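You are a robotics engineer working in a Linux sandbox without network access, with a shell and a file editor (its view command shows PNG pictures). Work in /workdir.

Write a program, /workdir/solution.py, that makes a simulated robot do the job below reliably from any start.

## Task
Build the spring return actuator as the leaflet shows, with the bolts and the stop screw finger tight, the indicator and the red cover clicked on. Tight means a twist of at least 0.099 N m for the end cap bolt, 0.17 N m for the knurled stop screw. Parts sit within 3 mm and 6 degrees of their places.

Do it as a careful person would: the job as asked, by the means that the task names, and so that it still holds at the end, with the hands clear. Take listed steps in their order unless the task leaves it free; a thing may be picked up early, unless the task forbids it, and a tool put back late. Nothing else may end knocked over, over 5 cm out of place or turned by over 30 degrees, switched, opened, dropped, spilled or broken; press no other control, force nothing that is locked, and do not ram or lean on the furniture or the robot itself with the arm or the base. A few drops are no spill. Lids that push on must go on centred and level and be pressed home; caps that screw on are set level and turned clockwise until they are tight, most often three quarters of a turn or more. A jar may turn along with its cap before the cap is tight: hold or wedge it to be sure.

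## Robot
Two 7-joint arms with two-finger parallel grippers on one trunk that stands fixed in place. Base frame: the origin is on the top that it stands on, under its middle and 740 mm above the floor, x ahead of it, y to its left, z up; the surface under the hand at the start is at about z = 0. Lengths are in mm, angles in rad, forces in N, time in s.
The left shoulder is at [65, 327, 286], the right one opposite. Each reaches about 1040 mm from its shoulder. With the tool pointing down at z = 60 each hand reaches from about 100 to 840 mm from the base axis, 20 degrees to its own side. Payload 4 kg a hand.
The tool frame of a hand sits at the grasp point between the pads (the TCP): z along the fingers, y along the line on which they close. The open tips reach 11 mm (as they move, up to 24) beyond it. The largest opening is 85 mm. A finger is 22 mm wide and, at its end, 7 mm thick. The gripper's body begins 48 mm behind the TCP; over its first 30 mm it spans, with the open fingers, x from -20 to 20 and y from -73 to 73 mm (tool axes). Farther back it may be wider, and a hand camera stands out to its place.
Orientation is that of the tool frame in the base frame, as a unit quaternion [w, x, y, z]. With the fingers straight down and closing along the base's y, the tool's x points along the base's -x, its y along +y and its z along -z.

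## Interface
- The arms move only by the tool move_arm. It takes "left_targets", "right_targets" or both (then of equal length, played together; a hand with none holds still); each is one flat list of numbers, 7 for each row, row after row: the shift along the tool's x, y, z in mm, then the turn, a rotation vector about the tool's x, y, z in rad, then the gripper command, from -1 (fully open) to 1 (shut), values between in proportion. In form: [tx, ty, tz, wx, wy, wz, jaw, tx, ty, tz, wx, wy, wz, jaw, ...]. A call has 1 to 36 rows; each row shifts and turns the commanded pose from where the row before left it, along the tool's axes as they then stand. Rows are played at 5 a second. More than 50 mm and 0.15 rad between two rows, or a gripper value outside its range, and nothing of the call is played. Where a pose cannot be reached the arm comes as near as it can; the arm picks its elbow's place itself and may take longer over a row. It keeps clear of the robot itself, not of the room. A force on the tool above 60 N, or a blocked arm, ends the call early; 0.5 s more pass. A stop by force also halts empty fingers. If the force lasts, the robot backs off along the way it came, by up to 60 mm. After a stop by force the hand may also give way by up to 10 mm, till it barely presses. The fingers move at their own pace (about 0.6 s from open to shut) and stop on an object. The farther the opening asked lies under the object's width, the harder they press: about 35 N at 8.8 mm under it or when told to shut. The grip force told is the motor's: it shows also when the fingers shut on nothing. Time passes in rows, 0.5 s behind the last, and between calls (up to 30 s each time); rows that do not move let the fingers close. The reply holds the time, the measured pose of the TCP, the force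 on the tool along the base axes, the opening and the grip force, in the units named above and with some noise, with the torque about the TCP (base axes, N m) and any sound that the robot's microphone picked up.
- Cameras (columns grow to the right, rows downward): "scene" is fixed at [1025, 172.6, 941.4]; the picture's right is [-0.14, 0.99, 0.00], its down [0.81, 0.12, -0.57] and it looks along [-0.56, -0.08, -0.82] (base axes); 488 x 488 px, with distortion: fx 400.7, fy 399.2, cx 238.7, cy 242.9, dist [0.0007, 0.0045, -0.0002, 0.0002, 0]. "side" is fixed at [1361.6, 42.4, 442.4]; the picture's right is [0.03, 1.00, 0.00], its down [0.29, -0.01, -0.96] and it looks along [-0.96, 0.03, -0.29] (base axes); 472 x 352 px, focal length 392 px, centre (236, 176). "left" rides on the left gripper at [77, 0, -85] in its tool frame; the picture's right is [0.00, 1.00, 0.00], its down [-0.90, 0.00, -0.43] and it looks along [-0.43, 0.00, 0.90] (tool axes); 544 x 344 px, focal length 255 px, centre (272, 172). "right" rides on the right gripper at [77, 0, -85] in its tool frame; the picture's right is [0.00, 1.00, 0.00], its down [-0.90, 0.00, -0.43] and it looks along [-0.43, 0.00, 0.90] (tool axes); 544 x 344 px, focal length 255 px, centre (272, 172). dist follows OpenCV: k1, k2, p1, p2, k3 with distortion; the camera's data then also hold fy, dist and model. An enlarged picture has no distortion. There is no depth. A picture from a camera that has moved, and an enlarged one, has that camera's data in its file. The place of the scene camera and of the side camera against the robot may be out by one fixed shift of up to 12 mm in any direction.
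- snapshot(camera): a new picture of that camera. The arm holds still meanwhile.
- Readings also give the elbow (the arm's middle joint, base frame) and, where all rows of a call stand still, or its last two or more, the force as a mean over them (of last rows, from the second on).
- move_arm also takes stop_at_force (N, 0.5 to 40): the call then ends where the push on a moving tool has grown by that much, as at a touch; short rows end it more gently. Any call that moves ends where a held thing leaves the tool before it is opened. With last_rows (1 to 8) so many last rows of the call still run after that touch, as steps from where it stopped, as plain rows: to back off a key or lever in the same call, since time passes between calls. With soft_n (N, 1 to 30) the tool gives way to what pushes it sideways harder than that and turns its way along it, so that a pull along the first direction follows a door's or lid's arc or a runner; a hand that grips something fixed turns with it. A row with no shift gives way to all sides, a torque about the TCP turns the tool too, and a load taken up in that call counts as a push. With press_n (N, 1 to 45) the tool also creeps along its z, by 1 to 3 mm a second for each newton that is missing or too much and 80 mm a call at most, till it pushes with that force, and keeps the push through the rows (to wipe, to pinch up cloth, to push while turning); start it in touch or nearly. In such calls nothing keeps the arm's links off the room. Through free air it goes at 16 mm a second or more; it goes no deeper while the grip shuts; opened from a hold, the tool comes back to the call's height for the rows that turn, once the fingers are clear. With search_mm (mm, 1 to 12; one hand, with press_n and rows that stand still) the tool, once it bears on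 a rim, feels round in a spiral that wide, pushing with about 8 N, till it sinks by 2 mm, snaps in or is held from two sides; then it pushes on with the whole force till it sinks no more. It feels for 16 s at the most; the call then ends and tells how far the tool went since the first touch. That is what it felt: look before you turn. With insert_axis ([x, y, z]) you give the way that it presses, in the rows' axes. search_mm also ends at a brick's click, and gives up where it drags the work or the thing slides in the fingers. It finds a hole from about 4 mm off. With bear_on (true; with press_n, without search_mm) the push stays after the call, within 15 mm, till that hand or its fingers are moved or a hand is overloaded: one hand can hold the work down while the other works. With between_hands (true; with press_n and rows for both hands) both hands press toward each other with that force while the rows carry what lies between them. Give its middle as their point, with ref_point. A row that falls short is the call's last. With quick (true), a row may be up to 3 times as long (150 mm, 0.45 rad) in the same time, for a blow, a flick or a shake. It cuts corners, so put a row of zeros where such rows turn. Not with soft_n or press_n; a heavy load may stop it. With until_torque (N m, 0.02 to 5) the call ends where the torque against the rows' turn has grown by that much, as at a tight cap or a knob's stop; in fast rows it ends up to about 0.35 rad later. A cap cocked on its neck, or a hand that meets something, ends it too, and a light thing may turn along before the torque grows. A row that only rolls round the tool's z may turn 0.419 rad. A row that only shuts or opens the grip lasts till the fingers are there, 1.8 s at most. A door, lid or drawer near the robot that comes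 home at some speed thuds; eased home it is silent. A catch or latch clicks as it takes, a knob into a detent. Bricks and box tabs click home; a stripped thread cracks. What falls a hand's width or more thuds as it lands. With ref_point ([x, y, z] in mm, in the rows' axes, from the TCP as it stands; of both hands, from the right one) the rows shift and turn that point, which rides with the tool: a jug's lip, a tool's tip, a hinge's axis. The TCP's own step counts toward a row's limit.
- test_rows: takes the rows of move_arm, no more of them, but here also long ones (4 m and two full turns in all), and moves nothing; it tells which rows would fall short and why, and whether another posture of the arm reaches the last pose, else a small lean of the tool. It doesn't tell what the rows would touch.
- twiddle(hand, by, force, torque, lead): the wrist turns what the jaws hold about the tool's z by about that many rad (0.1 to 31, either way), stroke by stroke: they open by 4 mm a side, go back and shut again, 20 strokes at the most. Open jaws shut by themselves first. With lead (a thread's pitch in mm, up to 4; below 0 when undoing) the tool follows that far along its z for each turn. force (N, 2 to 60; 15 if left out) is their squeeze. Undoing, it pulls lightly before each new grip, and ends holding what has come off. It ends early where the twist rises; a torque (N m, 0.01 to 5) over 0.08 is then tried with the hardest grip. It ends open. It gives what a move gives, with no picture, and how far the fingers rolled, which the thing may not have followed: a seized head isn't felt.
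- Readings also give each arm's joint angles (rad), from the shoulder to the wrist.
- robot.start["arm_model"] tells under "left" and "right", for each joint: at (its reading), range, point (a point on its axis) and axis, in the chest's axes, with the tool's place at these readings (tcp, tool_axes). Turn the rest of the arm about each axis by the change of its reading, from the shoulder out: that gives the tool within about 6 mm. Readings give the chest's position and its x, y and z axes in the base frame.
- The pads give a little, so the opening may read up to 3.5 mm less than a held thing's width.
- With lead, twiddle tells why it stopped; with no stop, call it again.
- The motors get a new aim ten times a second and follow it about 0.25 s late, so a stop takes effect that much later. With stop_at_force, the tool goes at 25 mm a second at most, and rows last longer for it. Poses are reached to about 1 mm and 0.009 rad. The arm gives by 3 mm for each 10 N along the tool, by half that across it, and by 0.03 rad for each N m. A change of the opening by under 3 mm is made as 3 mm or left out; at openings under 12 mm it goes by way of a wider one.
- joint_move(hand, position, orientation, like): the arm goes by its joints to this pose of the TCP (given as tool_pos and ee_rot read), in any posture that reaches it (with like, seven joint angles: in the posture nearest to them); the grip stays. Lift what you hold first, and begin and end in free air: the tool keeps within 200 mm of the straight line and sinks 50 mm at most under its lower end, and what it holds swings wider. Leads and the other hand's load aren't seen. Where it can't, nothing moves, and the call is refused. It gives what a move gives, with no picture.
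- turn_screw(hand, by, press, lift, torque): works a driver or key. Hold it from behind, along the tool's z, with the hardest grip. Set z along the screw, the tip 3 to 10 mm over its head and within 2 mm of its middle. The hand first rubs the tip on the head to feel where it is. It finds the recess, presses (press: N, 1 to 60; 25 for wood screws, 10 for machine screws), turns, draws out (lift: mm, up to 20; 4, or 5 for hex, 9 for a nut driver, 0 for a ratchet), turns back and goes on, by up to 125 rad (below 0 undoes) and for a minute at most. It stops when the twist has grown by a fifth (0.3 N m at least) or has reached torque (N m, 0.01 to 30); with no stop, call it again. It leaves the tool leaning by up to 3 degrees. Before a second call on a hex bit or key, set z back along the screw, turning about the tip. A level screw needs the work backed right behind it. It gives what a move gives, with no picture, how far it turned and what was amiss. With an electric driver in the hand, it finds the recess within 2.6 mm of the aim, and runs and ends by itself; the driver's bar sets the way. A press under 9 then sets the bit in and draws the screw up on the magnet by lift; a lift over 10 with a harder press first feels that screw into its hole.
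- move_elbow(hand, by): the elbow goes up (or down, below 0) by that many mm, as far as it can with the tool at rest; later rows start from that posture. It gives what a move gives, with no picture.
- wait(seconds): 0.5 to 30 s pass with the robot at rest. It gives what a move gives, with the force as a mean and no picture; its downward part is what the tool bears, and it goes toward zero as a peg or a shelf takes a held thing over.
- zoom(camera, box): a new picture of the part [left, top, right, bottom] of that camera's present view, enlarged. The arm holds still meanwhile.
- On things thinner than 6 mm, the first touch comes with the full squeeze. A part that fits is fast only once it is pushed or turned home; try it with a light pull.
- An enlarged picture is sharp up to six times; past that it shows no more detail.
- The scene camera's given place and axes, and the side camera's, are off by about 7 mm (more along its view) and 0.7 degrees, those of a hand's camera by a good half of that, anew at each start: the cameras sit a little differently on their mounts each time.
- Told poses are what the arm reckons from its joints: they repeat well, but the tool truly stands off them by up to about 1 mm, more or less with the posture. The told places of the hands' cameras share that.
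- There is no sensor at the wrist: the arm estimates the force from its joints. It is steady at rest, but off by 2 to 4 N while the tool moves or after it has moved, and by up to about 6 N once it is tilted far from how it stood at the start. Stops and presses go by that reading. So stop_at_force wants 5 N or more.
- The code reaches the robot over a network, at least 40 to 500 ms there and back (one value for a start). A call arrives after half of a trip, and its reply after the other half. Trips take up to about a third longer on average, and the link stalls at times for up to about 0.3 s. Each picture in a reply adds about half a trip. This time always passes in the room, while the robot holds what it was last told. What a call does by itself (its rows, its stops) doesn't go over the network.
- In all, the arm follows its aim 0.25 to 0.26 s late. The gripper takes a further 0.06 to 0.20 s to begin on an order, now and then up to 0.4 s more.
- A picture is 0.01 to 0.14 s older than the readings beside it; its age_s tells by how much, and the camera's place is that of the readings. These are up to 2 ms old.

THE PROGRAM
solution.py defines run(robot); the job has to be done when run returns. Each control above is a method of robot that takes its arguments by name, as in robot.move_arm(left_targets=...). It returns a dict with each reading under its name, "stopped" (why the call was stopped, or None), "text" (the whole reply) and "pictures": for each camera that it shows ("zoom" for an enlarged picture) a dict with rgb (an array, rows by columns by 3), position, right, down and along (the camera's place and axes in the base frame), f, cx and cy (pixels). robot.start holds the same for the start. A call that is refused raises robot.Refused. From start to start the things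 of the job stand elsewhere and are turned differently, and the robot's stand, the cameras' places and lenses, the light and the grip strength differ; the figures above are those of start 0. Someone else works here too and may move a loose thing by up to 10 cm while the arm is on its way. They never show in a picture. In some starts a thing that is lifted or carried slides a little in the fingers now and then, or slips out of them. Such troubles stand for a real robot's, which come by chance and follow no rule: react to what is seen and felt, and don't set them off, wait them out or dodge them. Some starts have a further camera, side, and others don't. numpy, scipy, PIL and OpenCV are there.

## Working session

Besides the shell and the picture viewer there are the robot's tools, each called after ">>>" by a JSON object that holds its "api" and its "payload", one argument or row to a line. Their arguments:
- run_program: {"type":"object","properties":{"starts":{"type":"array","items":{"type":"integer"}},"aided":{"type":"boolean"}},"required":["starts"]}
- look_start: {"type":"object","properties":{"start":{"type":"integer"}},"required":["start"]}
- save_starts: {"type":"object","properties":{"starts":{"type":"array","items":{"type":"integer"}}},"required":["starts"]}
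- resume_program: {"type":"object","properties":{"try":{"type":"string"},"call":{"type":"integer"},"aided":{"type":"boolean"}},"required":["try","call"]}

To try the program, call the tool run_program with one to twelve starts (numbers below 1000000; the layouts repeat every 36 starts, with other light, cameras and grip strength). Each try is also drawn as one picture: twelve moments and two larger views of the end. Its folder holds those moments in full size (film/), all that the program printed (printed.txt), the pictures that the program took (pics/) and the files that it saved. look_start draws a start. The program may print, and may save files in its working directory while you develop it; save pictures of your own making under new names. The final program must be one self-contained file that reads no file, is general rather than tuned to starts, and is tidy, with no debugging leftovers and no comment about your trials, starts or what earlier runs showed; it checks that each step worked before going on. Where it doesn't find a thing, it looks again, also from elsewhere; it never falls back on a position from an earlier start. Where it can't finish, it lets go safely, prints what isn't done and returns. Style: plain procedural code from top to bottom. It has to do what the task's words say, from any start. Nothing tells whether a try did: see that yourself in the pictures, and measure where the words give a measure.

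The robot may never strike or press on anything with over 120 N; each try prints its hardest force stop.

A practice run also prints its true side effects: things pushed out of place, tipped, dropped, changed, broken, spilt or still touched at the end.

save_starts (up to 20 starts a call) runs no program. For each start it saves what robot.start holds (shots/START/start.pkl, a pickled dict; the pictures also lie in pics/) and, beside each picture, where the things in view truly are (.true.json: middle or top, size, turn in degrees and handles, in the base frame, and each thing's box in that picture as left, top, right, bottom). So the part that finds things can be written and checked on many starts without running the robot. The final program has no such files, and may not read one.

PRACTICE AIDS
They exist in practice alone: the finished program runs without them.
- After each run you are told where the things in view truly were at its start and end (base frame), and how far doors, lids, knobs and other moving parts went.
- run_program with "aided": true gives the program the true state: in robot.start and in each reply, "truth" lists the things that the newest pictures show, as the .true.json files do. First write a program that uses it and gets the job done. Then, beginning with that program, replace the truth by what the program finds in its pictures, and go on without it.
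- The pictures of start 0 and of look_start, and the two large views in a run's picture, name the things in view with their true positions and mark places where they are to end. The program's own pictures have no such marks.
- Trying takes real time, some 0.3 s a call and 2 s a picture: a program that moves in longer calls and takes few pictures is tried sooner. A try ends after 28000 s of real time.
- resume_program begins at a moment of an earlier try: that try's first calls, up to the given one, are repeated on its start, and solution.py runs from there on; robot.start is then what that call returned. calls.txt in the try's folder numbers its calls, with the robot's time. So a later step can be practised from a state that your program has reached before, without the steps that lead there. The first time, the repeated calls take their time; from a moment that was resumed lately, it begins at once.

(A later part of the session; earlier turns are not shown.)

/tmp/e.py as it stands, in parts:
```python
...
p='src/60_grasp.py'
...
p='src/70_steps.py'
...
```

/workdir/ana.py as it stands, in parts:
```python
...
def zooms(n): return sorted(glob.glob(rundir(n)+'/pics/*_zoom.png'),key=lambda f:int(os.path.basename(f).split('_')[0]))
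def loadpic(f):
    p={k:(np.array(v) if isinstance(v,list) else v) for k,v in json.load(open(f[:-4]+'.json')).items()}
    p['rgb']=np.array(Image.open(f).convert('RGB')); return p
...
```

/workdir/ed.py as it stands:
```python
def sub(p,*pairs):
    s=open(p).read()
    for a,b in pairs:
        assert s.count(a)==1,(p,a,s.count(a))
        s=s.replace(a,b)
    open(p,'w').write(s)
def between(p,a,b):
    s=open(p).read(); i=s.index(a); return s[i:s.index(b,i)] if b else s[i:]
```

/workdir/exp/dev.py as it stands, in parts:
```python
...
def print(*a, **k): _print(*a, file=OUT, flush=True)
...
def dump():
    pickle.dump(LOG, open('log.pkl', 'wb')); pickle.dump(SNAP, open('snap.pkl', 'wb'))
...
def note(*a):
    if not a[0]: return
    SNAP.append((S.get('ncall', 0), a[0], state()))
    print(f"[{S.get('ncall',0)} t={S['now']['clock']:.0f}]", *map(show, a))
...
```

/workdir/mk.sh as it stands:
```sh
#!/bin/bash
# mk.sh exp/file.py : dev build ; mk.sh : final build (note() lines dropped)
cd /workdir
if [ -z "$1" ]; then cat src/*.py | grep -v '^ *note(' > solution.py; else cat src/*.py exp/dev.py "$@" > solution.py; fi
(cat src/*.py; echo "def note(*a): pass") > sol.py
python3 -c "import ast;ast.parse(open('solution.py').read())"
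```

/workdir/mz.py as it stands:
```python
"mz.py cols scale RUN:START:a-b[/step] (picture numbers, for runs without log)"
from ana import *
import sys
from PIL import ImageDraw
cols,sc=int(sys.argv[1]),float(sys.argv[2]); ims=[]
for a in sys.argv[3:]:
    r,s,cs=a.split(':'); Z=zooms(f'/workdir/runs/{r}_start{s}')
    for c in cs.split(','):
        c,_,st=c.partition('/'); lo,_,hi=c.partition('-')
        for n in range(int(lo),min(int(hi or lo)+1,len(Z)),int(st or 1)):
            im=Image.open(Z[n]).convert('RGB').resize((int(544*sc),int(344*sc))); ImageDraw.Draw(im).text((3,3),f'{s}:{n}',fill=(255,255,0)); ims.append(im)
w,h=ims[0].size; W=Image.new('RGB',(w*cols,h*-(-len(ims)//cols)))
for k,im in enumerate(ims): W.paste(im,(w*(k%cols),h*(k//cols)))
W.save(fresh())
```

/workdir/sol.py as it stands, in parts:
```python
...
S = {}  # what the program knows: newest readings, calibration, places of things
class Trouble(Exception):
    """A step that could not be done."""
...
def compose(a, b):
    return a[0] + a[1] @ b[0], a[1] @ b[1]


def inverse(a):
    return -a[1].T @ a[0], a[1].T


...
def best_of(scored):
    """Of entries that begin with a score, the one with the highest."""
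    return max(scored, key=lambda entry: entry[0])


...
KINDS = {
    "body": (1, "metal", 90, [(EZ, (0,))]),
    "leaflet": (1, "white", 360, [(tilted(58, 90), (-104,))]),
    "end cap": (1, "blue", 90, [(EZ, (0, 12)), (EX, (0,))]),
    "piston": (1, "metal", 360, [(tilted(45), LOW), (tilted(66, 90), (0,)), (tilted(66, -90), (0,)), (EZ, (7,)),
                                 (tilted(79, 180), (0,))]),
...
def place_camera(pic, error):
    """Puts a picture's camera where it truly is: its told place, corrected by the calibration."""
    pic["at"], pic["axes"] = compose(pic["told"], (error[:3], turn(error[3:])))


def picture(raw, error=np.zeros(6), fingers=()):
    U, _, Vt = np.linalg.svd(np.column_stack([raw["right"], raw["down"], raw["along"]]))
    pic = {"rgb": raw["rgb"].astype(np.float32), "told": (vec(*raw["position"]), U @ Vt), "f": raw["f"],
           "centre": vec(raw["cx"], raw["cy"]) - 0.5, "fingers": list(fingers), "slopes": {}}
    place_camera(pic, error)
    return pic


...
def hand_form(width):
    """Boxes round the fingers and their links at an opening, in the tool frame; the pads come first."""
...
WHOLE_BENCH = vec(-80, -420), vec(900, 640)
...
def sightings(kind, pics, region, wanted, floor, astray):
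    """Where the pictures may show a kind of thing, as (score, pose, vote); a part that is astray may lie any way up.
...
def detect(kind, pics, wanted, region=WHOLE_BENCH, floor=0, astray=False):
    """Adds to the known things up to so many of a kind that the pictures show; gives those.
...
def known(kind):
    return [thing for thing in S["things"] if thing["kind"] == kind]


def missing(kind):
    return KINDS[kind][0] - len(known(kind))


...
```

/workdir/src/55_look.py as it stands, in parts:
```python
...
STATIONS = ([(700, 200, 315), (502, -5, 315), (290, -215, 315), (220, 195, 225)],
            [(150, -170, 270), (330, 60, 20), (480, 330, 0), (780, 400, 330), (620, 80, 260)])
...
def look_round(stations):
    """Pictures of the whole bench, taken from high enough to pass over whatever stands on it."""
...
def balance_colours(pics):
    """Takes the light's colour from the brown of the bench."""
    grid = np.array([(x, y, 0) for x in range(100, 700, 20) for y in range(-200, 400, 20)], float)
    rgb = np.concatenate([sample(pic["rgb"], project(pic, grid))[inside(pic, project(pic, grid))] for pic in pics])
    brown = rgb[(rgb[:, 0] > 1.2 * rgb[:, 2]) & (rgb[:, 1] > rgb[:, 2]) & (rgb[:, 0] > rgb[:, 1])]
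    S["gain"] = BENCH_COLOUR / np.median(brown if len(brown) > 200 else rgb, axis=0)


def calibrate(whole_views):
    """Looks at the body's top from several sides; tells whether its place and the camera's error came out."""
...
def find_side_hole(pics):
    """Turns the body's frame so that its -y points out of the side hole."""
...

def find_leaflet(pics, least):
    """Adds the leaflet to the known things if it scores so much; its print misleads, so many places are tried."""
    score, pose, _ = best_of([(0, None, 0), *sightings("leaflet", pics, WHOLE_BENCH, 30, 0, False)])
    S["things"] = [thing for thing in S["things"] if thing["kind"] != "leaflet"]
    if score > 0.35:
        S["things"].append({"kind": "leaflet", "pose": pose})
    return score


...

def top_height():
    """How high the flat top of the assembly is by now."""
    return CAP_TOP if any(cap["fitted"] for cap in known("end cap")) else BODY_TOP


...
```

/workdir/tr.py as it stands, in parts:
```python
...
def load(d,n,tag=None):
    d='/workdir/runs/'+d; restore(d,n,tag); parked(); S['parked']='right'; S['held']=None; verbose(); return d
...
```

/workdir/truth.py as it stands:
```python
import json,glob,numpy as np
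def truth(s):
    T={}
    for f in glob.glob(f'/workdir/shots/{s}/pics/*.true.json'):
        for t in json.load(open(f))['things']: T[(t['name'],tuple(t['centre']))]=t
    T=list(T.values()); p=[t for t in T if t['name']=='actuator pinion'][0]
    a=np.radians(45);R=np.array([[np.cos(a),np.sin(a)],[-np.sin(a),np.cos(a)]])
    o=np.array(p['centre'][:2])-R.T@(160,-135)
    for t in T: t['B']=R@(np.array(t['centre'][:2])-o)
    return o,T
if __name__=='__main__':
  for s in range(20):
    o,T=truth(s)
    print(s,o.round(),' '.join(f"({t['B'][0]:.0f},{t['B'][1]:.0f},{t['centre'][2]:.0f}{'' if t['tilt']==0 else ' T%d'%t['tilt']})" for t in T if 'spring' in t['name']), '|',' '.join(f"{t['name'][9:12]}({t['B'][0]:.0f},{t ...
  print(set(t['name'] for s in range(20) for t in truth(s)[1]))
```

```bash
cd /workdir; cat src/20_shapes.py; cat tk.py; cat tr.py | head -60
```

```text
# ---------------------------------------------------------------- shapes

def shape(steps=(), holes=(), boxes=(), rings=(), lines=(), solids=(), tube=None, core=(), halo=(), bevel=1.2,
          spacing=1.5):
    """A thing's solids and edges, in its own frame.

    Steps are cylinders (z0, z1, r) on the z axis, holes (x, y, z, r, +1 or -1 as they open up or down), boxes
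    (low corner, high corner, corner radius), rings (z, r), and a tube is (r, thickness). Solids are further boxes
    that show no edges. Core points lie inside the thing's coloured bulk, halo points where its colour has ended.
    """
    circles, lines = [(0, 0, z, r) for z, r in rings], list(lines)
    for z0, z1, r in steps:
        for z, inward in ((z0, 1), (z1, -1)):
            wider = max((other[2] for other in steps if z in other[:2] and other[2] != r), default=0)
            if wider > r + 1:
                circles.append((0, 0, z, r))
            else:
                circles += [(0, 0, z + inward * bevel, r), (0, 0, z, r - bevel)]
    for x, y, z, r, facing in holes:
        circles += [(x, y, z, r + bevel * 0.85), (x, y, z - facing * bevel * 0.85, r)]
    for (x0, y0, z0), (x1, y1, z1), corner in boxes:
        for z in (z0, z1) if z1 - z0 > 12 else (z1,):
            lines += [((x0 + corner, y, z), (x1 - corner, y, z)) for y in (y0, y1)]
            lines += [((x, y0 + corner, z), (x, y1 - corner, z)) for x in (x0, x1)]
        if corner == 0:
            lines += [((x, y, z0), (x, y, z1)) for x in (x0, x1) for y in (y0, y1)]
    points, tangents = [np.zeros((0, 3))], [np.zeros((0, 3))]
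    for x, y, z, r in circles:
        a = np.linspace(0, 2 * np.pi, max(20, int(2 * np.pi * r / spacing)), endpoint=False)
        points.append(np.column_stack([x + r * np.cos(a), y + r * np.sin(a), np.full_like(a, z)]))
        tangents.append(np.column_stack([-np.sin(a), np.cos(a), 0 * a]))
    for a, b in lines:
        a, b = vec(*a), vec(*b)
        n = max(2, int(np.linalg.norm(b - a) / spacing))
        points.append(a + np.outer((np.arange(n) + 0.5) / n, b - a))
        tangents.append(np.tile(unit(b - a), (n, 1)))
    form = {"points": np.concatenate(points), "tangents": np.concatenate(tangents), "steps": list(steps),
            "holes": list(holes), "boxes": [(vec(*box[0]), vec(*box[1])) for box in (*boxes, *solids)],
            "tube": tube, "core": vec(*core), "halo": vec(*halo).reshape(-1, 3), "bevel": bevel, "spacing": spacing}
    form["skin"] = np.concatenate([form["points"], circle(tube[0], 90) if tube else np.zeros((0, 3))])
    form["hulls"] = [np.concatenate([circle(r, 16, z0), circle(r, 16, z1)]) for z0, z1, r in steps]
    form["hulls"] += [np.array(list(itertools.product(*zip(lo, hi)))) for lo, hi in form["boxes"]]
    form["corners"] = np.concatenate(form["hulls"] or [form["skin"] - tube[1] / 2 * EZ])
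    form["size"] = np.linalg.norm(form["corners"], axis=1).max() + 3
    form["middle"] = (form["corners"].min(0) + form["corners"].max(0)) / 2
    form["radius"] = np.linalg.norm(form["corners"] - form["middle"], axis=1).max()
    return form


def circle(r, n, z=0.0, first=0.0):
    return np.array([r * heading(first + 360 * k / n) + z * EZ for k in range(n)])


def box_distance(over):
    """Distance from a box, given by how much a point overshoots it along each axis."""
    return np.linalg.norm(np.maximum(over, 0), axis=-1) + np.minimum(over.max(-1), 0)


def distance(form, pose, X):
    """How far points lie from the solids of a thing (below 0 inside them)."""
    P = (X - pose[0]) @ pose[1]
    out = np.hypot(P[..., 0], P[..., 1])
    gaps = [box_distance(np.stack([out - r, np.abs(P[..., 2] - (z0 + z1) / 2) - (z1 - z0) / 2], -1))
            for z0, z1, r in form["steps"]]
    gaps += [box_distance(np.abs(P - (lo + hi) / 2) - (hi - lo) / 2) for lo, hi in form["boxes"]]
    if form["tube"]:
        gaps.append(np.hypot(out - form["tube"][0], P[..., 2]) - form["tube"][1] / 2)
    return np.min(gaps, axis=0)


def hidden(form, pose, X, eye):
    """Which of the points X the solids of a thing hide from the eye."""
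    slack = 0.2 + 0.5 * form["bevel"]
    P = (X - pose[0]) @ pose[1]
    D = (eye - pose[0]) @ pose[1] - P
    D[np.abs(D) < 1e-9] = 1e-9
    hit = np.zeros(len(X), bool)
    a, b, c = (D[:, :2] ** 2).sum(1), (P[:, :2] * D[:, :2]).sum(1), (P[:, :2] ** 2).sum(1)
    for z0, z1, r in form["steps"]:
        low, high = (z0 + 0.1 - P[:, 2]) / D[:, 2], (z1 - 0.1 - P[:, 2]) / D[:, 2]
        square = b * b - a * (c - (r - 0.1) ** 2)
        root = np.sqrt(np.maximum(square, 0))
        enter = np.maximum((-b - root) / a, np.minimum(low, high))
        leave = np.minimum((-b + root) / a, np.maximum(low, high))
        hit |= (square > 0) & ((np.minimum(leave, 1) - np.maximum(enter, 0)) * np.sqrt(a + D[:, 2] ** 2) > 2 * slack)
    for lo, hi in form["boxes"]:
        low, high = (lo + 0.1 - P) / D, (hi - 0.1 - P) / D
        enter, leave = np.minimum(low, high).max(1), np.maximum(low, high).min(1)
        hit |= (np.minimum(leave, 1) - np.maximum(enter, 0)) * np.linalg.norm(D, axis=1) > 2 * slack
    return hit


def covered(X, eye, solids):
    """The share of the points X that some solids, each a (form, pose), hide from the eye."""
    return np.mean(np.any([hidden(form, pose, X, eye) for form, pose in solids], axis=0))


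def slab(length, width, height, corner=5):
    return (-length / 2, -width / 2, 0), (length / 2, width / 2, height), corner


def holder(length, width, height, walls=(), rails=()):
    """A dark plate that parts are laid out on."""
    rim = np.array([(x, y, 0) for x in (-1, -0.5, 0, 0.5, 1) for y in (-1, 0, 1) if 1 in (abs(x), abs(y))])
    inner, outer = (rim * (length / 2 + more, width / 2 + more, 0) + height * EZ for more in (-5, 6))
    return shape(boxes=[slab(length, width, height, 4), *walls], solids=rails, core=[*inner, height * EZ],
                 halo=outer, bevel=0.3, spacing=4.0)


def shaft(*heights):
    return [(0, 0, z) for z in heights]


# Each part's z points back out of the assembly. The body's x points at the upper rack, its -y out of the side hole.
BOLT_PLACES = circle(36 * np.sqrt(2), 4, first=45)
POCKETS = circle(25, 6)
HEXAGON = circle(7.5, 6, first=30)
BODY_TOP, CAP_TOP, SHAFT_HEIGHT = 150.0, 190.0, 100.0
# The light side faces of the open fingers' pads, in the tool frame.
PAD_FACES = vec(*[[(11.4, side * y, z) for y, z in ((43.7, -26.9), (48.9, -26.9), (48.9, 7.4), (43.7, 7.4))]
                  for side in (-1, 1)])
FORMS = {
    "body": shape(boxes=[((-48, -48, 138), (48, 48, 150), 12)], solids=[((-48, -48, 0), (48, 48, 150))],
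                  rings=[(154.8, 37.5), (155.1, 39.8)], holes=[(x, y, 150, 4.05, 1) for x, y, _ in BOLT_PLACES],
                  core=[*circle(44, 8, 150), *circle(47, 4, 150, 22), *circle(47, 4, 150, 68), *circle(58, 4, 150, 45)],
                  halo=[*circle(20, 8, 150), *circle(56, 4, 150)], bevel=0.05),
    "foot": shape(solids=[((-82, -67, 0), (82, 67, 10)), ((-72, -11, 0), (72, 11, 50))]
                  + [((x - 8, y - 8, 0), (x + 8, y + 8, 18)) for x in (-72, 72) for y in (-55, 55)]),
    "unseen": shape(solids=[((-200, -600, 0), (1000, 900, 270))]),
    "litter": shape(solids=[((-200, -600, 0), (1000, 900, 45))]),
    "leaflet": shape(boxes=[((-210, -150, -4), (210, 150, 0), 0)], solids=[((-218, -150, -200), (218, 150, -4))],
                     spacing=6.0, bevel=0.3,
                     core=[(x, y, 0) for x in range(-200, 201, 80) for y in (-140, -50, 50, 140)],
                     halo=[(x, -165, 0) for x in range(-200, 201, 80)]
                     + [(x, y, 0) for x in (-225, 225) for y in (-120, -40, 40, 120)]),
    "tray": holder(224, 140, 6),
    "rack": holder(224, 40, 21),
    "spring plate": holder(132, 90, 10),
    "seal plate": holder(104, 104, 4, rails=[((x - 3, -48, 0), (x + 3, 48, 15)) for x in (-20, 20)]
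                         + [((-48, y - 3, 0), (48, y + 3, 15)) for y in (-20, 20)]),
    "piston holder": holder(84, 92, 6, [((-30, y - 6, 0), (30, y + 6, 60), 0) for y in (-24, 24)]),
    "washer stand": holder(44, 44, 4, [((-4, -17, 0), (4, 17, 14), 0)]),
    "pads": shape(lines=[(face[k - 1], face[k]) for face in PAD_FACES for k in range(4)],
                  solids=[((0, 0, -60), (1, 1, -59))], spacing=0.7),
    "side hole": shape(solids=[((-1, -1, -9), (1, 1, -8))], holes=[(0, 0, 0, 13.3, 1)], bevel=1.0),
    "pinion": shape([(-61, -31, 8.8), (-31, -1, 13), (-1, 18, 12.85), (18, 51, 8.8), (51, 61, 5.7)],
                    core=shaft(-55, -45, -35, 5, 12, 25, 35, 45)),
    "bush": shape([(-11, 0.5, 12.9), (0.5, 11, 16.7)], [(0, 0, 11, 9.1, 1), (0, 0, -11, 9.1, -1)],
                  core=[*circle(13, 6, 6), *circle(11, 6, -5)]),
    "collar": shape([(-4, 4, 14.7)], [(0, 0, 4, 9.1, 1), (0, 0, -4, 9.1, -1)], core=circle(12, 10)),
    "indicator": shape([(-8, 8, 18.7)], [(0, 0, -8, 6, -1)], core=circle(14, 10),
                       lines=[((-17, y, 8.2), (17, y, 8.2)) for y in (-2.75, 2.75)]),
    "piston": shape([(-16, 0, 37.1), (0, 16, 8)], [(x, y, 0, 8.5, 1) for x, y, _ in POCKETS],
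                    [((16.6, -12.7, -66), (27, 12.7, -16), 0)], [(-8, 37.1), (-12, 37.1)], bevel=1.0, spacing=2.0,
                    core=[*circle(30, 6, -2, 30), *circle(14, 3, -2), (0, 0, 12), (22, 0, -35), (22, 0, -55)]),
    "piston rack": shape(boxes=[((16.6, -12.7, -66), (27, 12.7, -16), 0)], bevel=0.5),
    "piston disc": shape([(-16, 0, 37.1)]),
    "spring": shape([(-19, 19, 7.8)], rings=[(-15.5, 7.8), (15.5, 7.8)], bevel=0.8,
                    core=[*shaft(-14, -9, -4, 1, 6), *circle(6, 4, -13)]),
    "seal": shape(tube=(42.6, 4.6), core=circle(42.6, 24), spacing=2.5),
    "end cap": shape([(36, 52, 14.8)], [(0, 0, 52, 11.2, 1), (0, 0, 50.5, 4.8, 1)]
                     + [(x, y, 36, 4.2, 1) for x, y, _ in BOLT_PLACES], [slab(96, 96, 36, 12)],
                     core=[*circle(25, 4, 34), *circle(43, 4, 34), *circle(48, 4, 34, 28), *circle(48, 4, 34, 62)],
                     spacing=2.0),
    "bolt": shape([(-50, 0, 3.6)], solids=[((-6.4, -3.7, 0), (6.4, 3.7, 10)), ((-3, -5.6, 0), (3, 5.6, 10))],
                  lines=[(a + z * EZ, b + z * EZ) for a, b in zip(HEXAGON, np.roll(HEXAGON, 1, 0)) for z in (0, 10)]
                  + [(a, a + 10 * EZ) for a in HEXAGON], core=[*circle(3, 4, 8), (0, 0, 3)], bevel=0.5, spacing=1.2),
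    "washer": shape([(-1.5, 1.5, 10.8)], [(0, 0, 1.5, 5.4, 1), (0, 0, -1.5, 5.4, -1)], core=circle(8, 10), bevel=0.3),
    "stop screw": shape([(-29, 0, 4.7), (0, 12.6, 10.8)], core=[*shaft(-24, -16, -8), *circle(6, 5, 6)], bevel=0.8),
    "cover": shape([(0, 13.7, 14)], [(0, 0, 0, 11.2, -1)], rings=[(15.1, 12.5)], core=[*circle(8, 6, 9), (0, 0, 9)],
                   bevel=0.3),
}
BAR_MARKS = vec(*[(x, y, 8) for x in (-15, -12, -9, 9, 12, 15) for y in (-1.2, 0, 1.2)])

# Colours as (red over green, blue over green, tolerance, least and most brightness): logarithms, with the bench's
# own colour taken as BENCH_COLOUR.
BENCH_COLOUR = vec(150, 120, 90)
COLOURS = {"dark": (0.05, -0.04, 0.14, -9, 0.05), "metal": (0.05, -0.06, 0.14, -0.05, 9),
           "white": (0.05, -0.1, 0.16, 0.3, 9), "brass": (0.24, -0.76, 0.2, -9, 9),
           "yellow": (0.08, -0.93, 0.3, 0.15, 9), "copper": (0.48, -0.4, 0.13, -9, 9),
           "orange": (0.66, -0.26, 0.2, -9, 9), "red": (0.95, -0.07, 0.3, -9, 9),
           "blue": (-0.6, 0.36, 0.25, -0.15, 9)}


def tilted(tilt, spin=0.0):
    """The upward direction, in a thing's own frame, when its axis leans by so much."""
    return about(EZ, spin) @ about(EY, tilt) @ EZ


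# For each kind: how many there are, its colour, and the turn about its axis after which it looks the same.
# Then the ways it can rest: which way is up, and how high its lowest point may be.
LOW = (0, 6)
KINDS = {
    "body": (1, "metal", 90, [(EZ, (0,))]),
    "leaflet": (1, "white", 360, [(tilted(58, 90), (-104,))]),
    "end cap": (1, "blue", 90, [(EZ, (0, 12)), (EX, (0,))]),
    "piston": (1, "metal", 360, [(tilted(45), LOW), (tilted(66, 90), (0,)), (tilted(66, -90), (0,)), (EZ, (7,)),
                                 (tilted(79, 180), (0,))]),
    "tray": (1, "dark", 180, [(EZ, (0,))]),
    "rack": (1, "dark", 180, [(EZ, (0,))]),
    "spring plate": (1, "dark", 180, [(EZ, (0,))]),
    "seal plate": (1, "dark", 90, [(EZ, (0,))]),
    "piston holder": (1, "dark", 180, [(EZ, (0,))]),
    "washer stand": (1, "dark", 180, [(EZ, (0,))]),
    "pinion": (1, "metal", 0, [(EX, LOW)]),
    "indicator": (1, "yellow", 180, [(EY, LOW), (EZ, LOW), (-EZ, LOW)]),
    "bush": (1, "white", 0, [(EX, LOW), (EZ, LOW), (-EZ, LOW)]),
    "collar": (1, "brass", 0, [(EX, LOW), (EZ, LOW)]),
    "seal": (1, "orange", 0, [(EZ, (15, 6, 0))]),
    "cover": (1, "red", 0, [(EZ, LOW), (-EZ, LOW), (EX, LOW)]),
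    "spring": (6, "red", 0, [(EZ, LOW), (EX, LOW)]),
    "washer": (1, "copper", 0, [(EZ, (14, 6, 0))]),
    "bolt": (4, "metal", 60, [(EZ, (4,)), (tilted(87), LOW)]),
    "stop screw": (1, "metal", 0, [(EX, LOW), (tilted(77), (0,)), (-EZ, LOW)]),
}
TWO_WAY = ("collar", "spring", "washer", "seal")  # the same from both ends
"kinematic chain tests"
from tr import *
from fake import Fake
from mc import stage
def rig(d,n,tag=None):
    d=load(d,n,tag); f=Fake(0,sol); f.now=dict(S['now']); S['robot']=f; S['heard']=''; S['bumped']=[]
    for h in ('left','right'):
        pose=REST[h] if h=='right' else HIGH_UP; f.put(h,pose,postures(h,pose)[0][1]); f.now[h+'_width']=85; f.now[h+'_ft_force']=[0,0,0]
    S['now']=dict(f.now); S['aim']={h:tool(h) for h in SHOULDER}; S['jaw']=dict.fromkeys(SHOULDER,-1.0)
    sol.holding=lambda:S['held'] is not None
    sol.still_there=lambda *a:None; sol.look=lambda *a:None; sol.seen_in_hand=lambda s:(S['held']['in_hand'],1.0)
    def insp(t): t.setdefault('sunk',0); t.setdefault('score',1)
    sol.inspect=insp
    return f
def go(th,home):
    t=time.time(); print(th['kind'],show(th['pose']),flush=True); th.setdefault('sunk',0); th['score']=1
    def ins(place): print('   INSERT',f'{time.time()-t:.0f}s cpu, robot {S["robot"].t:.0f}s'); S['held']=None
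    sol.insert=ins
    for k in range(7):
        try:
            if sol.fetch(th,home): return True
        except Trouble as e: print('   TROUBLE',e,f'{time.time()-t:.0f}s'); return False
    print('   LOOP'); return False
def home_of(kind): return in_body(*HOMES[kind]) if kind in HOMES else in_body(BOLT_PLACES[2]+190*EZ) if kind=='bolt' else in_body((25,0,163))
def put(kind,p,up,yaw,k=0):
    th=[t for t in known(kind) if not t['fitted']][k]; z,R=resting_poses(kind,up,0)[0]; th['pose']=(in_body((p[0],p[1],0))[0]*(1,1,0)+z+p[2]*EZ,about(EZ,yaw)@R); return th
"tr.py: offline replays"
from tq6 import *
def truth_at(d,n,name):
    for e in [e for e in loadlog(d) if e['n']<=n][::-1]:
        t=e.get('truth') or []
        t=t.get('things',[]) if isinstance(t,dict) else t
        f=[x for x in t if name in x['name']]
        if f: return [(x['name'],np.round(compose(inverse(S['body']['pose']),(vec(*x['centre']),np.eye(3)))[0],1).tolist(),x.get('tilt')) for x in f]
def verbose():
    sol.note=lambda *a:print('     ',*[show(x)+f' T{angle_between(x[1][:,2],EZ):.1f}' if isinstance(x,tuple) and len(x)==2 and isinstance(x[0],np.ndarray) else x for x in a]) if a[0] else 0
def load(d,n,tag=None):
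    d='/workdir/runs/'+d; restore(d,n,tag); parked(); S['parked']='right'; S['held']=None; verbose(); return d
def replay(d,kind,calls,n=None,astray=True,name=None):
    d=load(d,n or calls[-1]+1)
    P=runpics(d,S['camera_error'],min(calls),max(calls)); P=[P[k] for k in calls]
    X=tri(P,[p['rgb'].shape[1::-1]*np.ones(2)/2 for p in P]) if len(P)>1 else None
    c=[t for t in known(kind) if not t['fitted']]
    th=min(c,key=lambda t:np.linalg.norm(middle_of(kind,t['pose'])-X)) if c else None
    if th is None or np.linalg.norm(middle_of(kind,th['pose'])-X)>30:
        R=resting_poses(kind,KINDS[kind][3][0][0],0)[0][1]; th={'kind':kind,'pose':(X-R@FORMS[kind]['middle'],R),'fitted':False}
    forget(th); th['astray']=astray
    it=iter(P); sol.close_pictures=lambda *a:it
    t=time.time(); score,pose,pics=make_out(th); th['pose']=pose; S['things'].append(th)
    print(d[-11:],kind,calls,f'score {score:.2f}',show(pose),f'{time.time()-t:.0f}s')
    pin_down(th,pics); print('      mid',toBody(middle_of(kind,th['pose'])),'truth',truth_at(d,calls[-1],name or kind))
    return th,P
def toBody(X): return np.round((X-S['body']['pose'][0])@S['body']['pose'][1],1)
def zoomcalls(d,lo,hi): return [e['n'] for e in loadlog('/workdir/runs/'+d) if e['name']=='zoom' and lo<=e['n']<=hi]
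```

```bash
cd /workdir; cat > /tmp/e1.py <<'EOF'
from ed import *
s=open('src/55_look.py').read()
a=s.index('def find_leaflet'); b=s.index('def top_height')
new='''def find_leaflet(whole_views):
    """Adds the leaflet to the known things, and tells whether that is sure; its print misleads, so much is tried."""
    score, pose, _ = best_of([(0, None, 0), *sightings("leaflet", whole_views, WHOLE_BENCH, 30, 0, False)])
    note("leaflet", pose, round(score, 2))
    if score > 0.35:
        S["things"].append({"kind": "leaflet", "pose": pose})
    return score > 0.65


def find_body(pics):
    """Finds the body and calibrates the camera on it; tells whether that worked."""
    balance_colours(pics)
    if not detect("body", pics[::5], 1):
        return False
    S["body"] = known("body")[0]
    find_leaflet(pics[::5])
    if not calibrate(pics[::5]):
        S["things"] = []
        return False
    for pic in pics:
        place_camera(pic, S["camera_error"])
    find_side_hole(pics)
    return True


def survey():
    """Finds the body, then the leaflet, which may hide other things, then everything else on the bench."""
    pics, sure = [], False
    for stations in STATIONS:
        pics += look_round(stations)
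        if not known("body") and not find_body(pics):
            continue
        if not sure:
            S["things"] = [S["body"], {"kind": "foot", "pose": S["body"]["pose"]}]
            sure = find_leaflet(pics[::5])
        for kind in filter(missing, list(KINDS)[2:]):
            detect(kind, pics, missing(kind))
        if sure and not any(map(missing, KINDS)):
            break
    if not known("body"):
        raise Trouble("the body was not found")


'''
open('src/55_look.py','w').write(s[:a]+new+s[b:])
EOF
PYTHONPATH=. python3 /tmp/e1.py; ./mk.sh /dev/null; ls runs | tr '\n' ' '; cat exp/dev.py; grep -c . runs/027_start32/notes.txt; grep -E "Trying|Stopped|FAILED|set up|drag|not there|looked for|real" runs/027_start32/notes.txt | cut -c1-200 | head -30
```

```text
002_start0 003_start0 004_start0 005_start0 006_start0 007_start0 008_start0 009_start0 010_start0 011_start0 012_start0 014_start0 014_start12 014_start2 014_start9 018_start9 022_start1 022_start10 022_start13 022_start2 022_start4 022_start5 022_start7 022_start9 023_start10 024_start11 024_start14 024_start15 024_start16 024_start17 024_start18 024_start19 024_start8 025_start36 025_start38 025_start39 025_start40 025_start42 025_start43 025_start44 025_start47 025_start48 025_start55 026_start20 026_start21 026_start22 026_start23 026_start24 026_start25 026_start26 026_start27 026_start28 026_start29 027_start29 027_start30 027_start31 027_start32 027_start33 027_start34 027_start35 027_start60 027_start63 
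# ================= dev only
import pickle, time, sys, traceback
np.set_printoptions(precision=2, suppress=True, linewidth=250)
_call = call
_print = print
OUT = open('notes.txt', 'w')
def print(*a, **k): _print(*a, file=OUT, flush=True)
LOG = []
import copyreg
copyreg.pickle(Grip, lambda g: (tuple, (tuple(g),)))
SNAP = []
def call(name, **a):
    r = _call(name, **a)
    n = S['ncall'] = S.get('ncall', 0) + 1
    LOG.append(dict(n=n, name=name, args=a, text=r.get('text'), stopped=r.get('stopped'), truth=r.get('truth'),
                    held=S['held'] and (S['held']['kind'], S['held'].get('in_hand')),
                    now={k: v for k, v in S['now'].items() if k not in ('arm_model', 'text', 'truth')}))
    t = [l for l in r['text'].split('\n') if l.startswith('heard')]
    if t or (r['stopped'] and 'as much as was asked' not in r['stopped'] and 'it sank' not in r['stopped'] and name != 'twiddle'):
        print(f'   !! [{n}]', name, t, r['stopped'])
    return r
def dump():
    pickle.dump(LOG, open('log.pkl', 'wb')); pickle.dump(SNAP, open('snap.pkl', 'wb'))
def state():
    return pickle.dumps({k: v for k, v in S.items() if k not in ('robot', 'now')})
def show(x):
    if isinstance(x, tuple) and len(x) == 2 and getattr(x[1], 'shape', 0) == (3, 3):
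        p, R = compose(inverse(S['body']['pose']), x)
        return f"B{p} T{angle_between(R[:,2],EZ):.1f} z@{azimuth(R[:,2]):.0f} x@{azimuth(R[:,0]):.1f}"
    if isinstance(x, float): return f'{x:.2f}'
    if isinstance(x, str) and len(x) > 60: return x[:10] + '..' + x[30:60]
    return str(x)
def note(*a):
    if not a[0]: return
    SNAP.append((S.get('ncall', 0), a[0], state()))
    print(f"[{S.get('ncall',0)} t={S['now']['clock']:.0f}]", *map(show, a))
_survey = survey
def survey():
    _survey()
    print('body', S['body']['pose'][0], azimuth(S['body']['pose'][1][:, 0]), S['camera_error'], 'gain', S['gain'])
    print('; '.join(f"{t['kind']} {np.round(compose(inverse(S['body']['pose']), t['pose'])[0]).astype(int).tolist()}" for t in S['things']))
    note('surveyed', 'missing', [k for k in KINDS if missing(k)])
_run = run
def run(robot):
    t0 = time.time()
    try: _run(robot)
    except Exception: print(traceback.format_exc()); _print('CRASH')
    finally:
        print('real', round(time.time() - t0), 'cpu', round(time.process_time())); dump(); _print(open('notes.txt').read().splitlines()[-2][:150])
242
[768 t=1897] set up stop screw left (70, 0, -34, 180, 330, 9.4) B[-180.01   11.49   11.1 ] T77.0 z@-105 x@143.8 12.87
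Trying again: a move was cut short (stopped (left hand): the held thing left the tool; the commanded pose is now the measured one).
[800 t=1954] looked for stop screw 0 B[-29.38 370.54  66.38] T89.8 z@-177 x@0.1 []
[812 t=1993] not there stop screw B[-17.5  316.61  10.85] T90.3 z@178 x@177.4 0.23
[826 t=2013] looked for stop screw 0 None []
[833 t=2048] looked for stop screw 190.00 None []
[857 t=2085] looked for stop screw 0 B[-265.09 -145.34   16.8 ] T90.0 z@-90 x@89.6 []
[865 t=2119] not there stop screw B[-314.68 -146.64   69.15] T60.3 z@-151 x@30.1 0.24
[883 t=2155] looked for stop screw 0 None []
[889 t=2191] looked for stop screw 190.00 None []
[913 t=2229] looked for stop screw 0 B[  87.4  -248.24   51.07] T136.7 z@90 x@90.1 []
[919 t=2258] not there stop screw B[  92.95 -305.15   68.26] T90.3 z@93 x@90.6 0.31
[937 t=2291] looked for stop screw 0 None []
[943 t=2327] looked for stop screw 190.00 None []
[967 t=2364] looked for stop screw 0 B[-291.27 -144.65   16.82] T90.0 z@-89 x@91.2 []
[974 t=2396] not there stop screw B[-282.68 -119.11   66.82] T60.0 z@-41 x@-174.2 0.25
[992 t=2432] looked for stop screw 0 None []
[998 t=2469] looked for stop screw 190.00 None []
[1022 t=2507] looked for stop screw 0 None []
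[1046 t=2551] looked for stop screw 0 B[-483.97 -271.69   17.71] T58.3 z@-89 x@89.9 []
[1051 t=2584] not there stop screw B[-490.32 -320.43   59.76] T105.5 z@-165 x@-164.8 0.23
[1051 t=2584] looked for stop screw 0 None []
[1057 t=2614] looked for stop screw 190.00 None []
[1081 t=2650] looked for stop screw 0 None []
[1105 t=2695] looked for stop screw 0 None []
Stopped: no stop screw was found.
real 3156 cpu 521
```

```bash
cd /workdir; cat tq6.py | head -50; cat off.py | head -40; cat mc.py
```

```text
from ana import *
import sol,sys,time
def show(x):
    p,R=compose(inverse(S['body']['pose']),x); return f"B{p.round()} up{R[2].round(2)} z@{azimuth(R[:,2]):.0f}"
def parked(hand='right'):
    e,w,_=arm_points(hand,postures(hand,REST[hand])[0][1])
    S["parked arm"] = [(shape([(-60, np.linalg.norm(b - a) + 60, 70)]), (a, frame(b - a, EX))) for a, b in ((SHOULDER[hand], e), (e, w), (w, REST[hand][0]))]
    return e,w
def chain(th,home):
    job=JOBS[th['kind']]; goals=[along(spun(home,sp,home[1][:,2]),job.short) for sp in range(0,360,job.key or 15)]
    print(th['kind'],show(th['pose']))
    for _ in range(5):
        t=time.time(); g=plan_grasp(th,goals,home[1][:,2],{},{})
        if g: print('   direct',g['way'],round(g['cost'],1),f'{time.time()-t:.0f}s'); return
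        def take(m,g): print('   set up',m['kind'],g['way'],round(g['cost'],1),show(g['goal']),f'{time.time()-t:.0f}s'); m['pose']=g['goal']
        sol.take=take; sol.put_down=sol.inspect=lambda *a:None
        try: set_up(th,goals,home[1][:,2])
        except Trouble as e: print('   ',e,f'{time.time()-t:.0f}s'); return
if __name__=='__main__':
  for d,n,kind in (('020_start4',46,'piston'),('020_start11',545,'bolt'),('020_start11',903,'cover'),('020_start2',327,'indicator'),('020_start1',234,'bush'),('019_start9',10**9,'spring'),('019_start3',718,'stop screw')):
    restore('/workdir/runs/'+d,n,'inspected'); parked()
    th=min([t for t in known(kind) if not t['fitted']],key=lambda t:t['pose'][0][2])
    chain(th,in_body(*HOMES[kind]) if kind in HOMES else in_body(BOLT_PLACES[2]+190*EZ) if kind=='bolt' else in_body((25,0,163)))
  print(parked(),postures('right',REST['right'])[0])
from ana import *
from truth import truth
import time
STARTS=(1,2,3,8,9,11,12,17,19)
def load(s,run='013',err=np.zeros(6)):
    P=[]
    for e,f in picsof(f'/workdir/runs/{run}_start{s}'):
        p=picture(loadpic(f),err,[(hand_form(round(e['now']['left_width'])),toolof(e))]); p['hand']='left'; P.append(p)
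    return P
def cal(s):
    P=load(s); o,T=truth(s); S.clear()
    S.update(body=dict(kind='body',pose=(vec(*o,0)+vec(3,-4,0),about(EZ,47))),camera_error={'left':np.zeros(6)})
    ok=adjust_camera('left',P[20:])
    for p in P: place_camera(p,S['camera_error']['left'])
    return P,o,T
if __name__=='__main__':
  for s in STARTS:
    t=time.time(); P,o,T=cal(s); b=S['body']['pose']; e=S['camera_error']['left']
    print(s,b[0]-vec(*o,0),round(azimuth(b[1][:,0]),2),e[:3],np.degrees(e[3:]),S['dbg'][1],np.sqrt(np.mean(S['dbg'][0][9:]**2)).round(2),round(time.time()-t,1))
from tq6 import *
import sys
RUNS=['025_start40','025_start55','025_start36','025_start43','025_start47','025_start42']
def stage(kind):
    "put earlier parts into the assembly"
    order=['pinion','bush','collar','indicator','piston','spring','seal','end cap','bolt','washer','stop screw','cover']
    for k in order[:order.index(kind)]:
        for i,t in enumerate(known(k)):
            t['pose']=in_body(*HOMES[k]) if k in HOMES else in_body(POCKETS[i]+163*EZ) if k=='spring' else in_body(BOLT_PLACES[i]+190*EZ); t['fitted']=True; t['home']=t['pose']
def sample_pose(kind,rng,th,ups=None):
    ups=ups or [u for u,l in KINDS[kind][3] if 0 in l]
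    while True:
        up=ups[rng.integers(len(ups))]; z,R=resting_poses(kind,up,0)[0]; R=about(EZ,rng.uniform(0,360))@R
        p=in_body((rng.uniform(-350,350),rng.uniform(-220,150),0))[0]*(1,1,0)+z
        X=np.concatenate([FORMS[kind]['skin'],FORMS[kind]['corners']])@R.T
        gap=lambda p:gaps(X+p,np.zeros(len(X)),others(th))[1:].min()
        if gap(p)<0.5: continue
        if rng.random()<0.7:
            d=heading(rng.uniform(0,360)); q=p.copy()
            for _ in range(60):
                g=gap(q)
                if g<1: return q,R
                q=q+d*max(g-0.5,0.4)
                if np.linalg.norm(q-p)>200: break
            continue
        return p,R
def feasible(th,hand='left',endwise=True,pick=56,limit=14):
    sol.STEEPEST_PICK=pick; st=sol.stance; sol.stance=lambda poses,h=hand:st(poses,h); parked('right' if hand=='left' else 'left')
    try:
        seen=set()
        for gl in (90,):
            for least,cost,way,end,spin in grasp_options(th,gl,True):
                if (way[0].endwise and not endwise) or cost>9: continue
                c=best_approach(th,compose((th['pose'][0],end),hold_pose(*way,spin)),way[0].width)[0]
                if c+cost<30: return True
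        return False
    finally: sol.stance=st
if __name__=='__main__':
  rng=np.random.default_rng(int(sys.argv[1]))
  for kind in sys.argv[3:]:
    kind=kind.replace('_',' '); res=[]; t0=time.time()
    for n in range(int(sys.argv[2])):
        restore('/workdir/runs/'+RUNS[n%6],60,'surveyed'); parked(); stage(kind); th=known(kind)[0]; th['sunk']=0
        th['pose']=sample_pose(kind,rng,th,[tilted(151,180)] if kind=='piston' else None)
        r='base' if feasible(th,endwise=False) else 'endwise' if feasible(th) else 'steep' if feasible(th,pick=76) else 'right' if feasible(th,'right',pick=76) else 'NONE'
        res.append(r)
        if r not in('base','endwise'): print('   ',r,show(th['pose']),flush=True)
    print(kind,collections.Counter(res),f'{time.time()-t0:.0f}s',flush=True)
```

```bash
cd /workdir; cat > tz2.py <<'EOF'
from tk import *
import sys,json
def zp(d,k,width=85):
    raw=loadpic(zooms(d)[k]); p=picture(raw,S['camera_error']); T=compose(p['told'],inverse(S['view']['mount'])); p['fingers']=[(hand_form(width),T)]; return p
def replay_survey(name,lots):
    d='/workdir/runs/'+name; load('025_start40',60,'surveyed')
    S['things']=[]; S['camera_error']=np.zeros(6); S['bench']=0.0; n=[0]
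    def nxt(*a): n[0]+=1; return zp(d,n[0]-1)
    sol.shoot=sol.look=nxt; sol.visit=lambda p:True; sol.park=lambda h:None
    st=sol.STATIONS; sol.STATIONS=st[:lots]; t=time.time(); survey(); sol.STATIONS=st
    pickle.dump({k:S[k] for k in ('things','camera_error','bench','body','gain')},open(f'v/zs_{name}.pkl','wb'))
    print(name,'missing',[k for k in KINDS if missing(k)],n,f'{time.time()-t:.0f}s')
    print('  ','; '.join(f"{t['kind']} {np.round(t['pose'][0]).astype(int).tolist()}" for t in S['things']),flush=True)
for a in sys.argv[1:]:
    name,lots=a.split(':'); replay_survey(name,int(lots))
EOF
(OMP_NUM_THREADS=1 python3 tz2.py 027_start30:1 026_start24:2 > /tmp/a.txt 2>&1 &  OMP_NUM_THREADS=1 python3 tz2.py 022_start1:2 026_start20:1 > /tmp/b.txt 2>&1; wait); cat /tmp/a.txt /tmp/b.txt; sed -n 1,3p runs/022_start1/notes.txt
```

```text
      leaflet B[366. 185. 128.] up[0.   0.85 0.53] z@-86 T58.0 0.47
      leaflet B[372. 183. 129.] up[-0.    0.85  0.53] z@-84 T57.8 0.68
027_start30 missing [] [28] 74s
   body [364, 202, 0]; foot [364, 202, 0]; leaflet [497, 595, 129]; end cap [147, 169, -1]; piston [316, 342, 35]; tray [629, 276, 0]; rack [494, 411, 0]; spring plate [231, -89, 0]; seal plate [138, 4, 0]; piston holder [333, 0, 0]; washer stand [518, 332, 0]; pinion [573, 220, 19]; indicator [689, 336, 25]; bush [609, 265, 23]; collar [651, 298, 21]; seal [138, 4, 17]; cover [648, 484, 0]; spring [150, -157, 19]; spring [454, 128, 19]; spring [499, 55, 19]; spring [175, -247, 19]; spring [263, 221, 19]; spring [220, -234, 19]; washer [518, 331, 15]; bolt [429, 346, 54]; bolt [495, 410, 54]; bolt [528, 442, 54]; bolt [463, 378, 54]; stop screw [810, 386, 11]
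      leaflet B[ 228. -235.  126.] up[-0.    0.85  0.53] z@-180 T58.0 0.45
      leaflet B[304. 224. 129.] up[-0.    0.85  0.53] z@-90 T57.8 0.84
026_start24 missing [] [53] 81s
   body [399, 166, 0]; foot [399, 166, 0]; leaflet [456, 540, 129]; end cap [454, -101, 0]; piston [518, 35, 36]; tray [664, 240, 0]; rack [531, 374, 0]; spring plate [266, -125, 0]; seal plate [173, -33, 0]; piston holder [368, -36, 0]; washer stand [553, 295, 0]; pinion [608, 183, 19]; indicator [724, 299, 25]; bush [645, 228, 23]; collar [686, 261, 21]; seal [174, -32, 17]; cover [275, 266, 0]; spring [303, 32, 19]; spring [281, 102, 19]; spring [197, -217, 19]; spring [375, -211, 19]; spring [328, -15, 25]; washer [553, 295, 15]; bolt [563, 406, 54]; bolt [531, 374, 54]; bolt [499, 342, 54]; bolt [466, 309, 54]; stop screw [680, 462, 11]; spring [412, -182, 19]
      leaflet B[-337.  -57.  127.] up[0.   0.85 0.53] z@69 T57.9 0.16
      leaflet B[-99. 426. 129.] up[-0.    0.85  0.53] z@-9 T58.0 0.27
      leaflet B[ 219. -468.  129.] up[0.   0.85 0.53] z@-15 T58.0 0.43
022_start1 missing [] [53] 161s
   body [364, 131, 0]; foot [364, 131, 0]; leaflet [849, -45, 129]; end cap [167, 176, 0]; piston [507, 63, 36]; tray [629, 205, 0]; rack [495, 340, 0]; spring plate [229, -159, 0]; seal plate [137, -67, 0]; piston holder [333, -71, 0]; washer stand [518, 261, 0]; pinion [572, 149, 19]; indicator [688, 265, 25]; bush [609, 194, 23]; collar [650, 226, 21]; seal [138, -67, 17]; cover [728, 369, 0]; spring [131, 71, 19]; spring [456, -125, 19]; spring [237, 55, 19]; spring [467, -85, 19]; spring [292, 18, 19]; spring [315, -150, 19]; washer [517, 260, 15]; bolt [495, 339, 54]; bolt [462, 307, 54]; bolt [430, 275, 54]; bolt [527, 372, 54]; stop screw [673, 162, 17]
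      leaflet B[327. 239. 127.] up[-0.    0.85  0.53] z@-90 T58.0 0.58
      leaflet B[321. 236. 129.] up[0.   0.85 0.53] z@-91 T57.9 0.72
026_start20 missing [] [28] 72s
   body [364, 131, 0]; foot [364, 131, 0]; leaflet [424, 525, 129]; end cap [214, 206, 0]; piston [522, -14, 37]; tray [628, 206, 0]; rack [494, 340, 0]; spring plate [231, -160, 0]; seal plate [138, -66, 0]; piston holder [333, -70, 0]; washer stand [517, 261, 0]; pinion [572, 149, 19]; indicator [688, 266, 25]; bush [609, 194, 23]; collar [649, 226, 21]; seal [144, -72, 18]; cover [734, 189, 0]; spring [205, 7, 19]; spring [256, -34, 19]; spring [242, 81, 19]; spring [398, -139, 19]; spring [327, -170, 19]; spring [278, -266, 19]; washer [517, 261, 16]; bolt [429, 275, 54]; bolt [527, 372, 54]; bolt [494, 339, 54]; bolt [462, 307, 54]; stop screw [313, 270, 11]
body [364.01 131.16   0.12] 45.04152371373142 [-3.85 -2.43  2.83  0.   -0.   -0.01] gain [1.08 1.09 1.11]
body [0, 0, 0]; foot [0, 0, 0]; end cap [-108, 171, -1]; piston [53, -149, 36]; tray [240, -135, 0]; rack [240, 55, 0]; spring plate [-300, -110, 0]; seal plate [-300, 20, 0]; piston holder [-165, -120, 0]; washer stand [200, -17, 0]; pinion [160, -135, 19]; indicator [324, -135, 25]; bush [218, -130, 23]; collar [270, -135, 21]; seal [-300, 20, 17]; cover [426, -89, 0]; spring [-144, 36, 19]; spring [-131, -29, 19]; spring [-208, 122, 19]; spring [-80, -226, 19]; spring [-115, -246, 19]; spring [-234, -164, 19]; washer [200, -17, 15]; bolt [239, 55, 54]; bolt [193, 55, 54]; bolt [285, 54, 54]; bolt [148, 55, 54]; stop screw [240, -197, 17]
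[67 t=118] surveyed missing ['leaflet']
```

```bash
cd /workdir; ls runs/022_start1 runs/022_start1/film | head -30; python3 mz.py 3 0.9 022_start1:0-0 022_start1:5-5 022_start1:10-10 022_start1:15-15 022_start1:28-28 022_start1:33-33 022_start1:38-38 022_start1:43-43 022_start1:48-48
```

```text
runs/022_start1:
calls.txt
film
film.png
log.pkl
notes.txt
pics
printed.txt
snap.pkl
solution.py

runs/022_start1/film:
00_0s.png
01_43s.png
02_113s.png
03_159s.png
04_227s.png
05_315s.png
06_494s.png
07_689s.png
08_894s.png
09_1044s.png
10_1265s.png
11_1450s.pngTraceback (most recent call last):
  File "/workdir/mz.py", line 7, in <module>
    r,s,cs=a.split(':'); Z=zooms(f'/workdir/runs/{r}_start{s}')
    ^^^^^^
ValueError: not enough values to unpack (expected 3, got 2)
```

View /workdir/v/a.png

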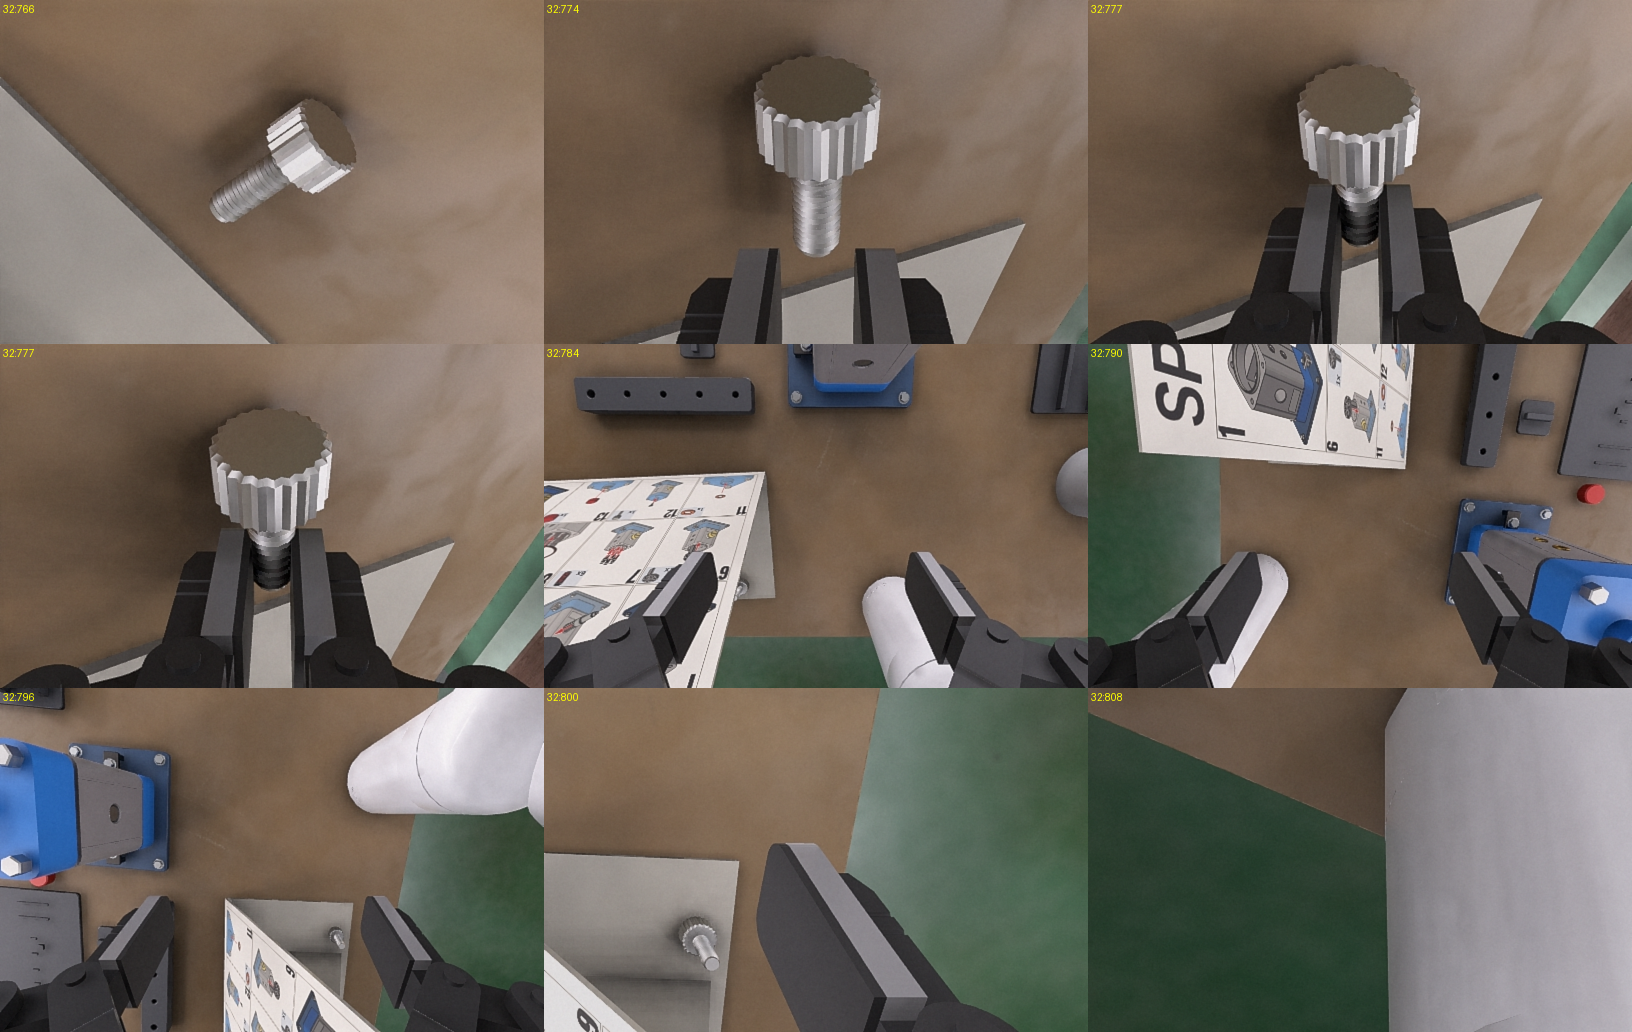

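```bash
cd /workdir; python3 mz.py 3 0.8 022:1:0-0 022:1:5-5 022:1:10-10 022:1:15-15 022:1:28-28 022:1:33-33 022:1:38-38 022:1:43-43 022:1:48-48; python3 -c "
from PIL import Image
a=Image.open('v/a.png'); b=Image.open('runs/022_start1/film/00_0s.png'); print(a.size,b.size)
c=Image.new('RGB',(a.width+b.width,max(a.height,b.height))); c.paste(a,(0,0)); c.paste(b,(a.width,0)); c.save('v/b.png')"
```

```text
(1305, 825) (640, 400)
```

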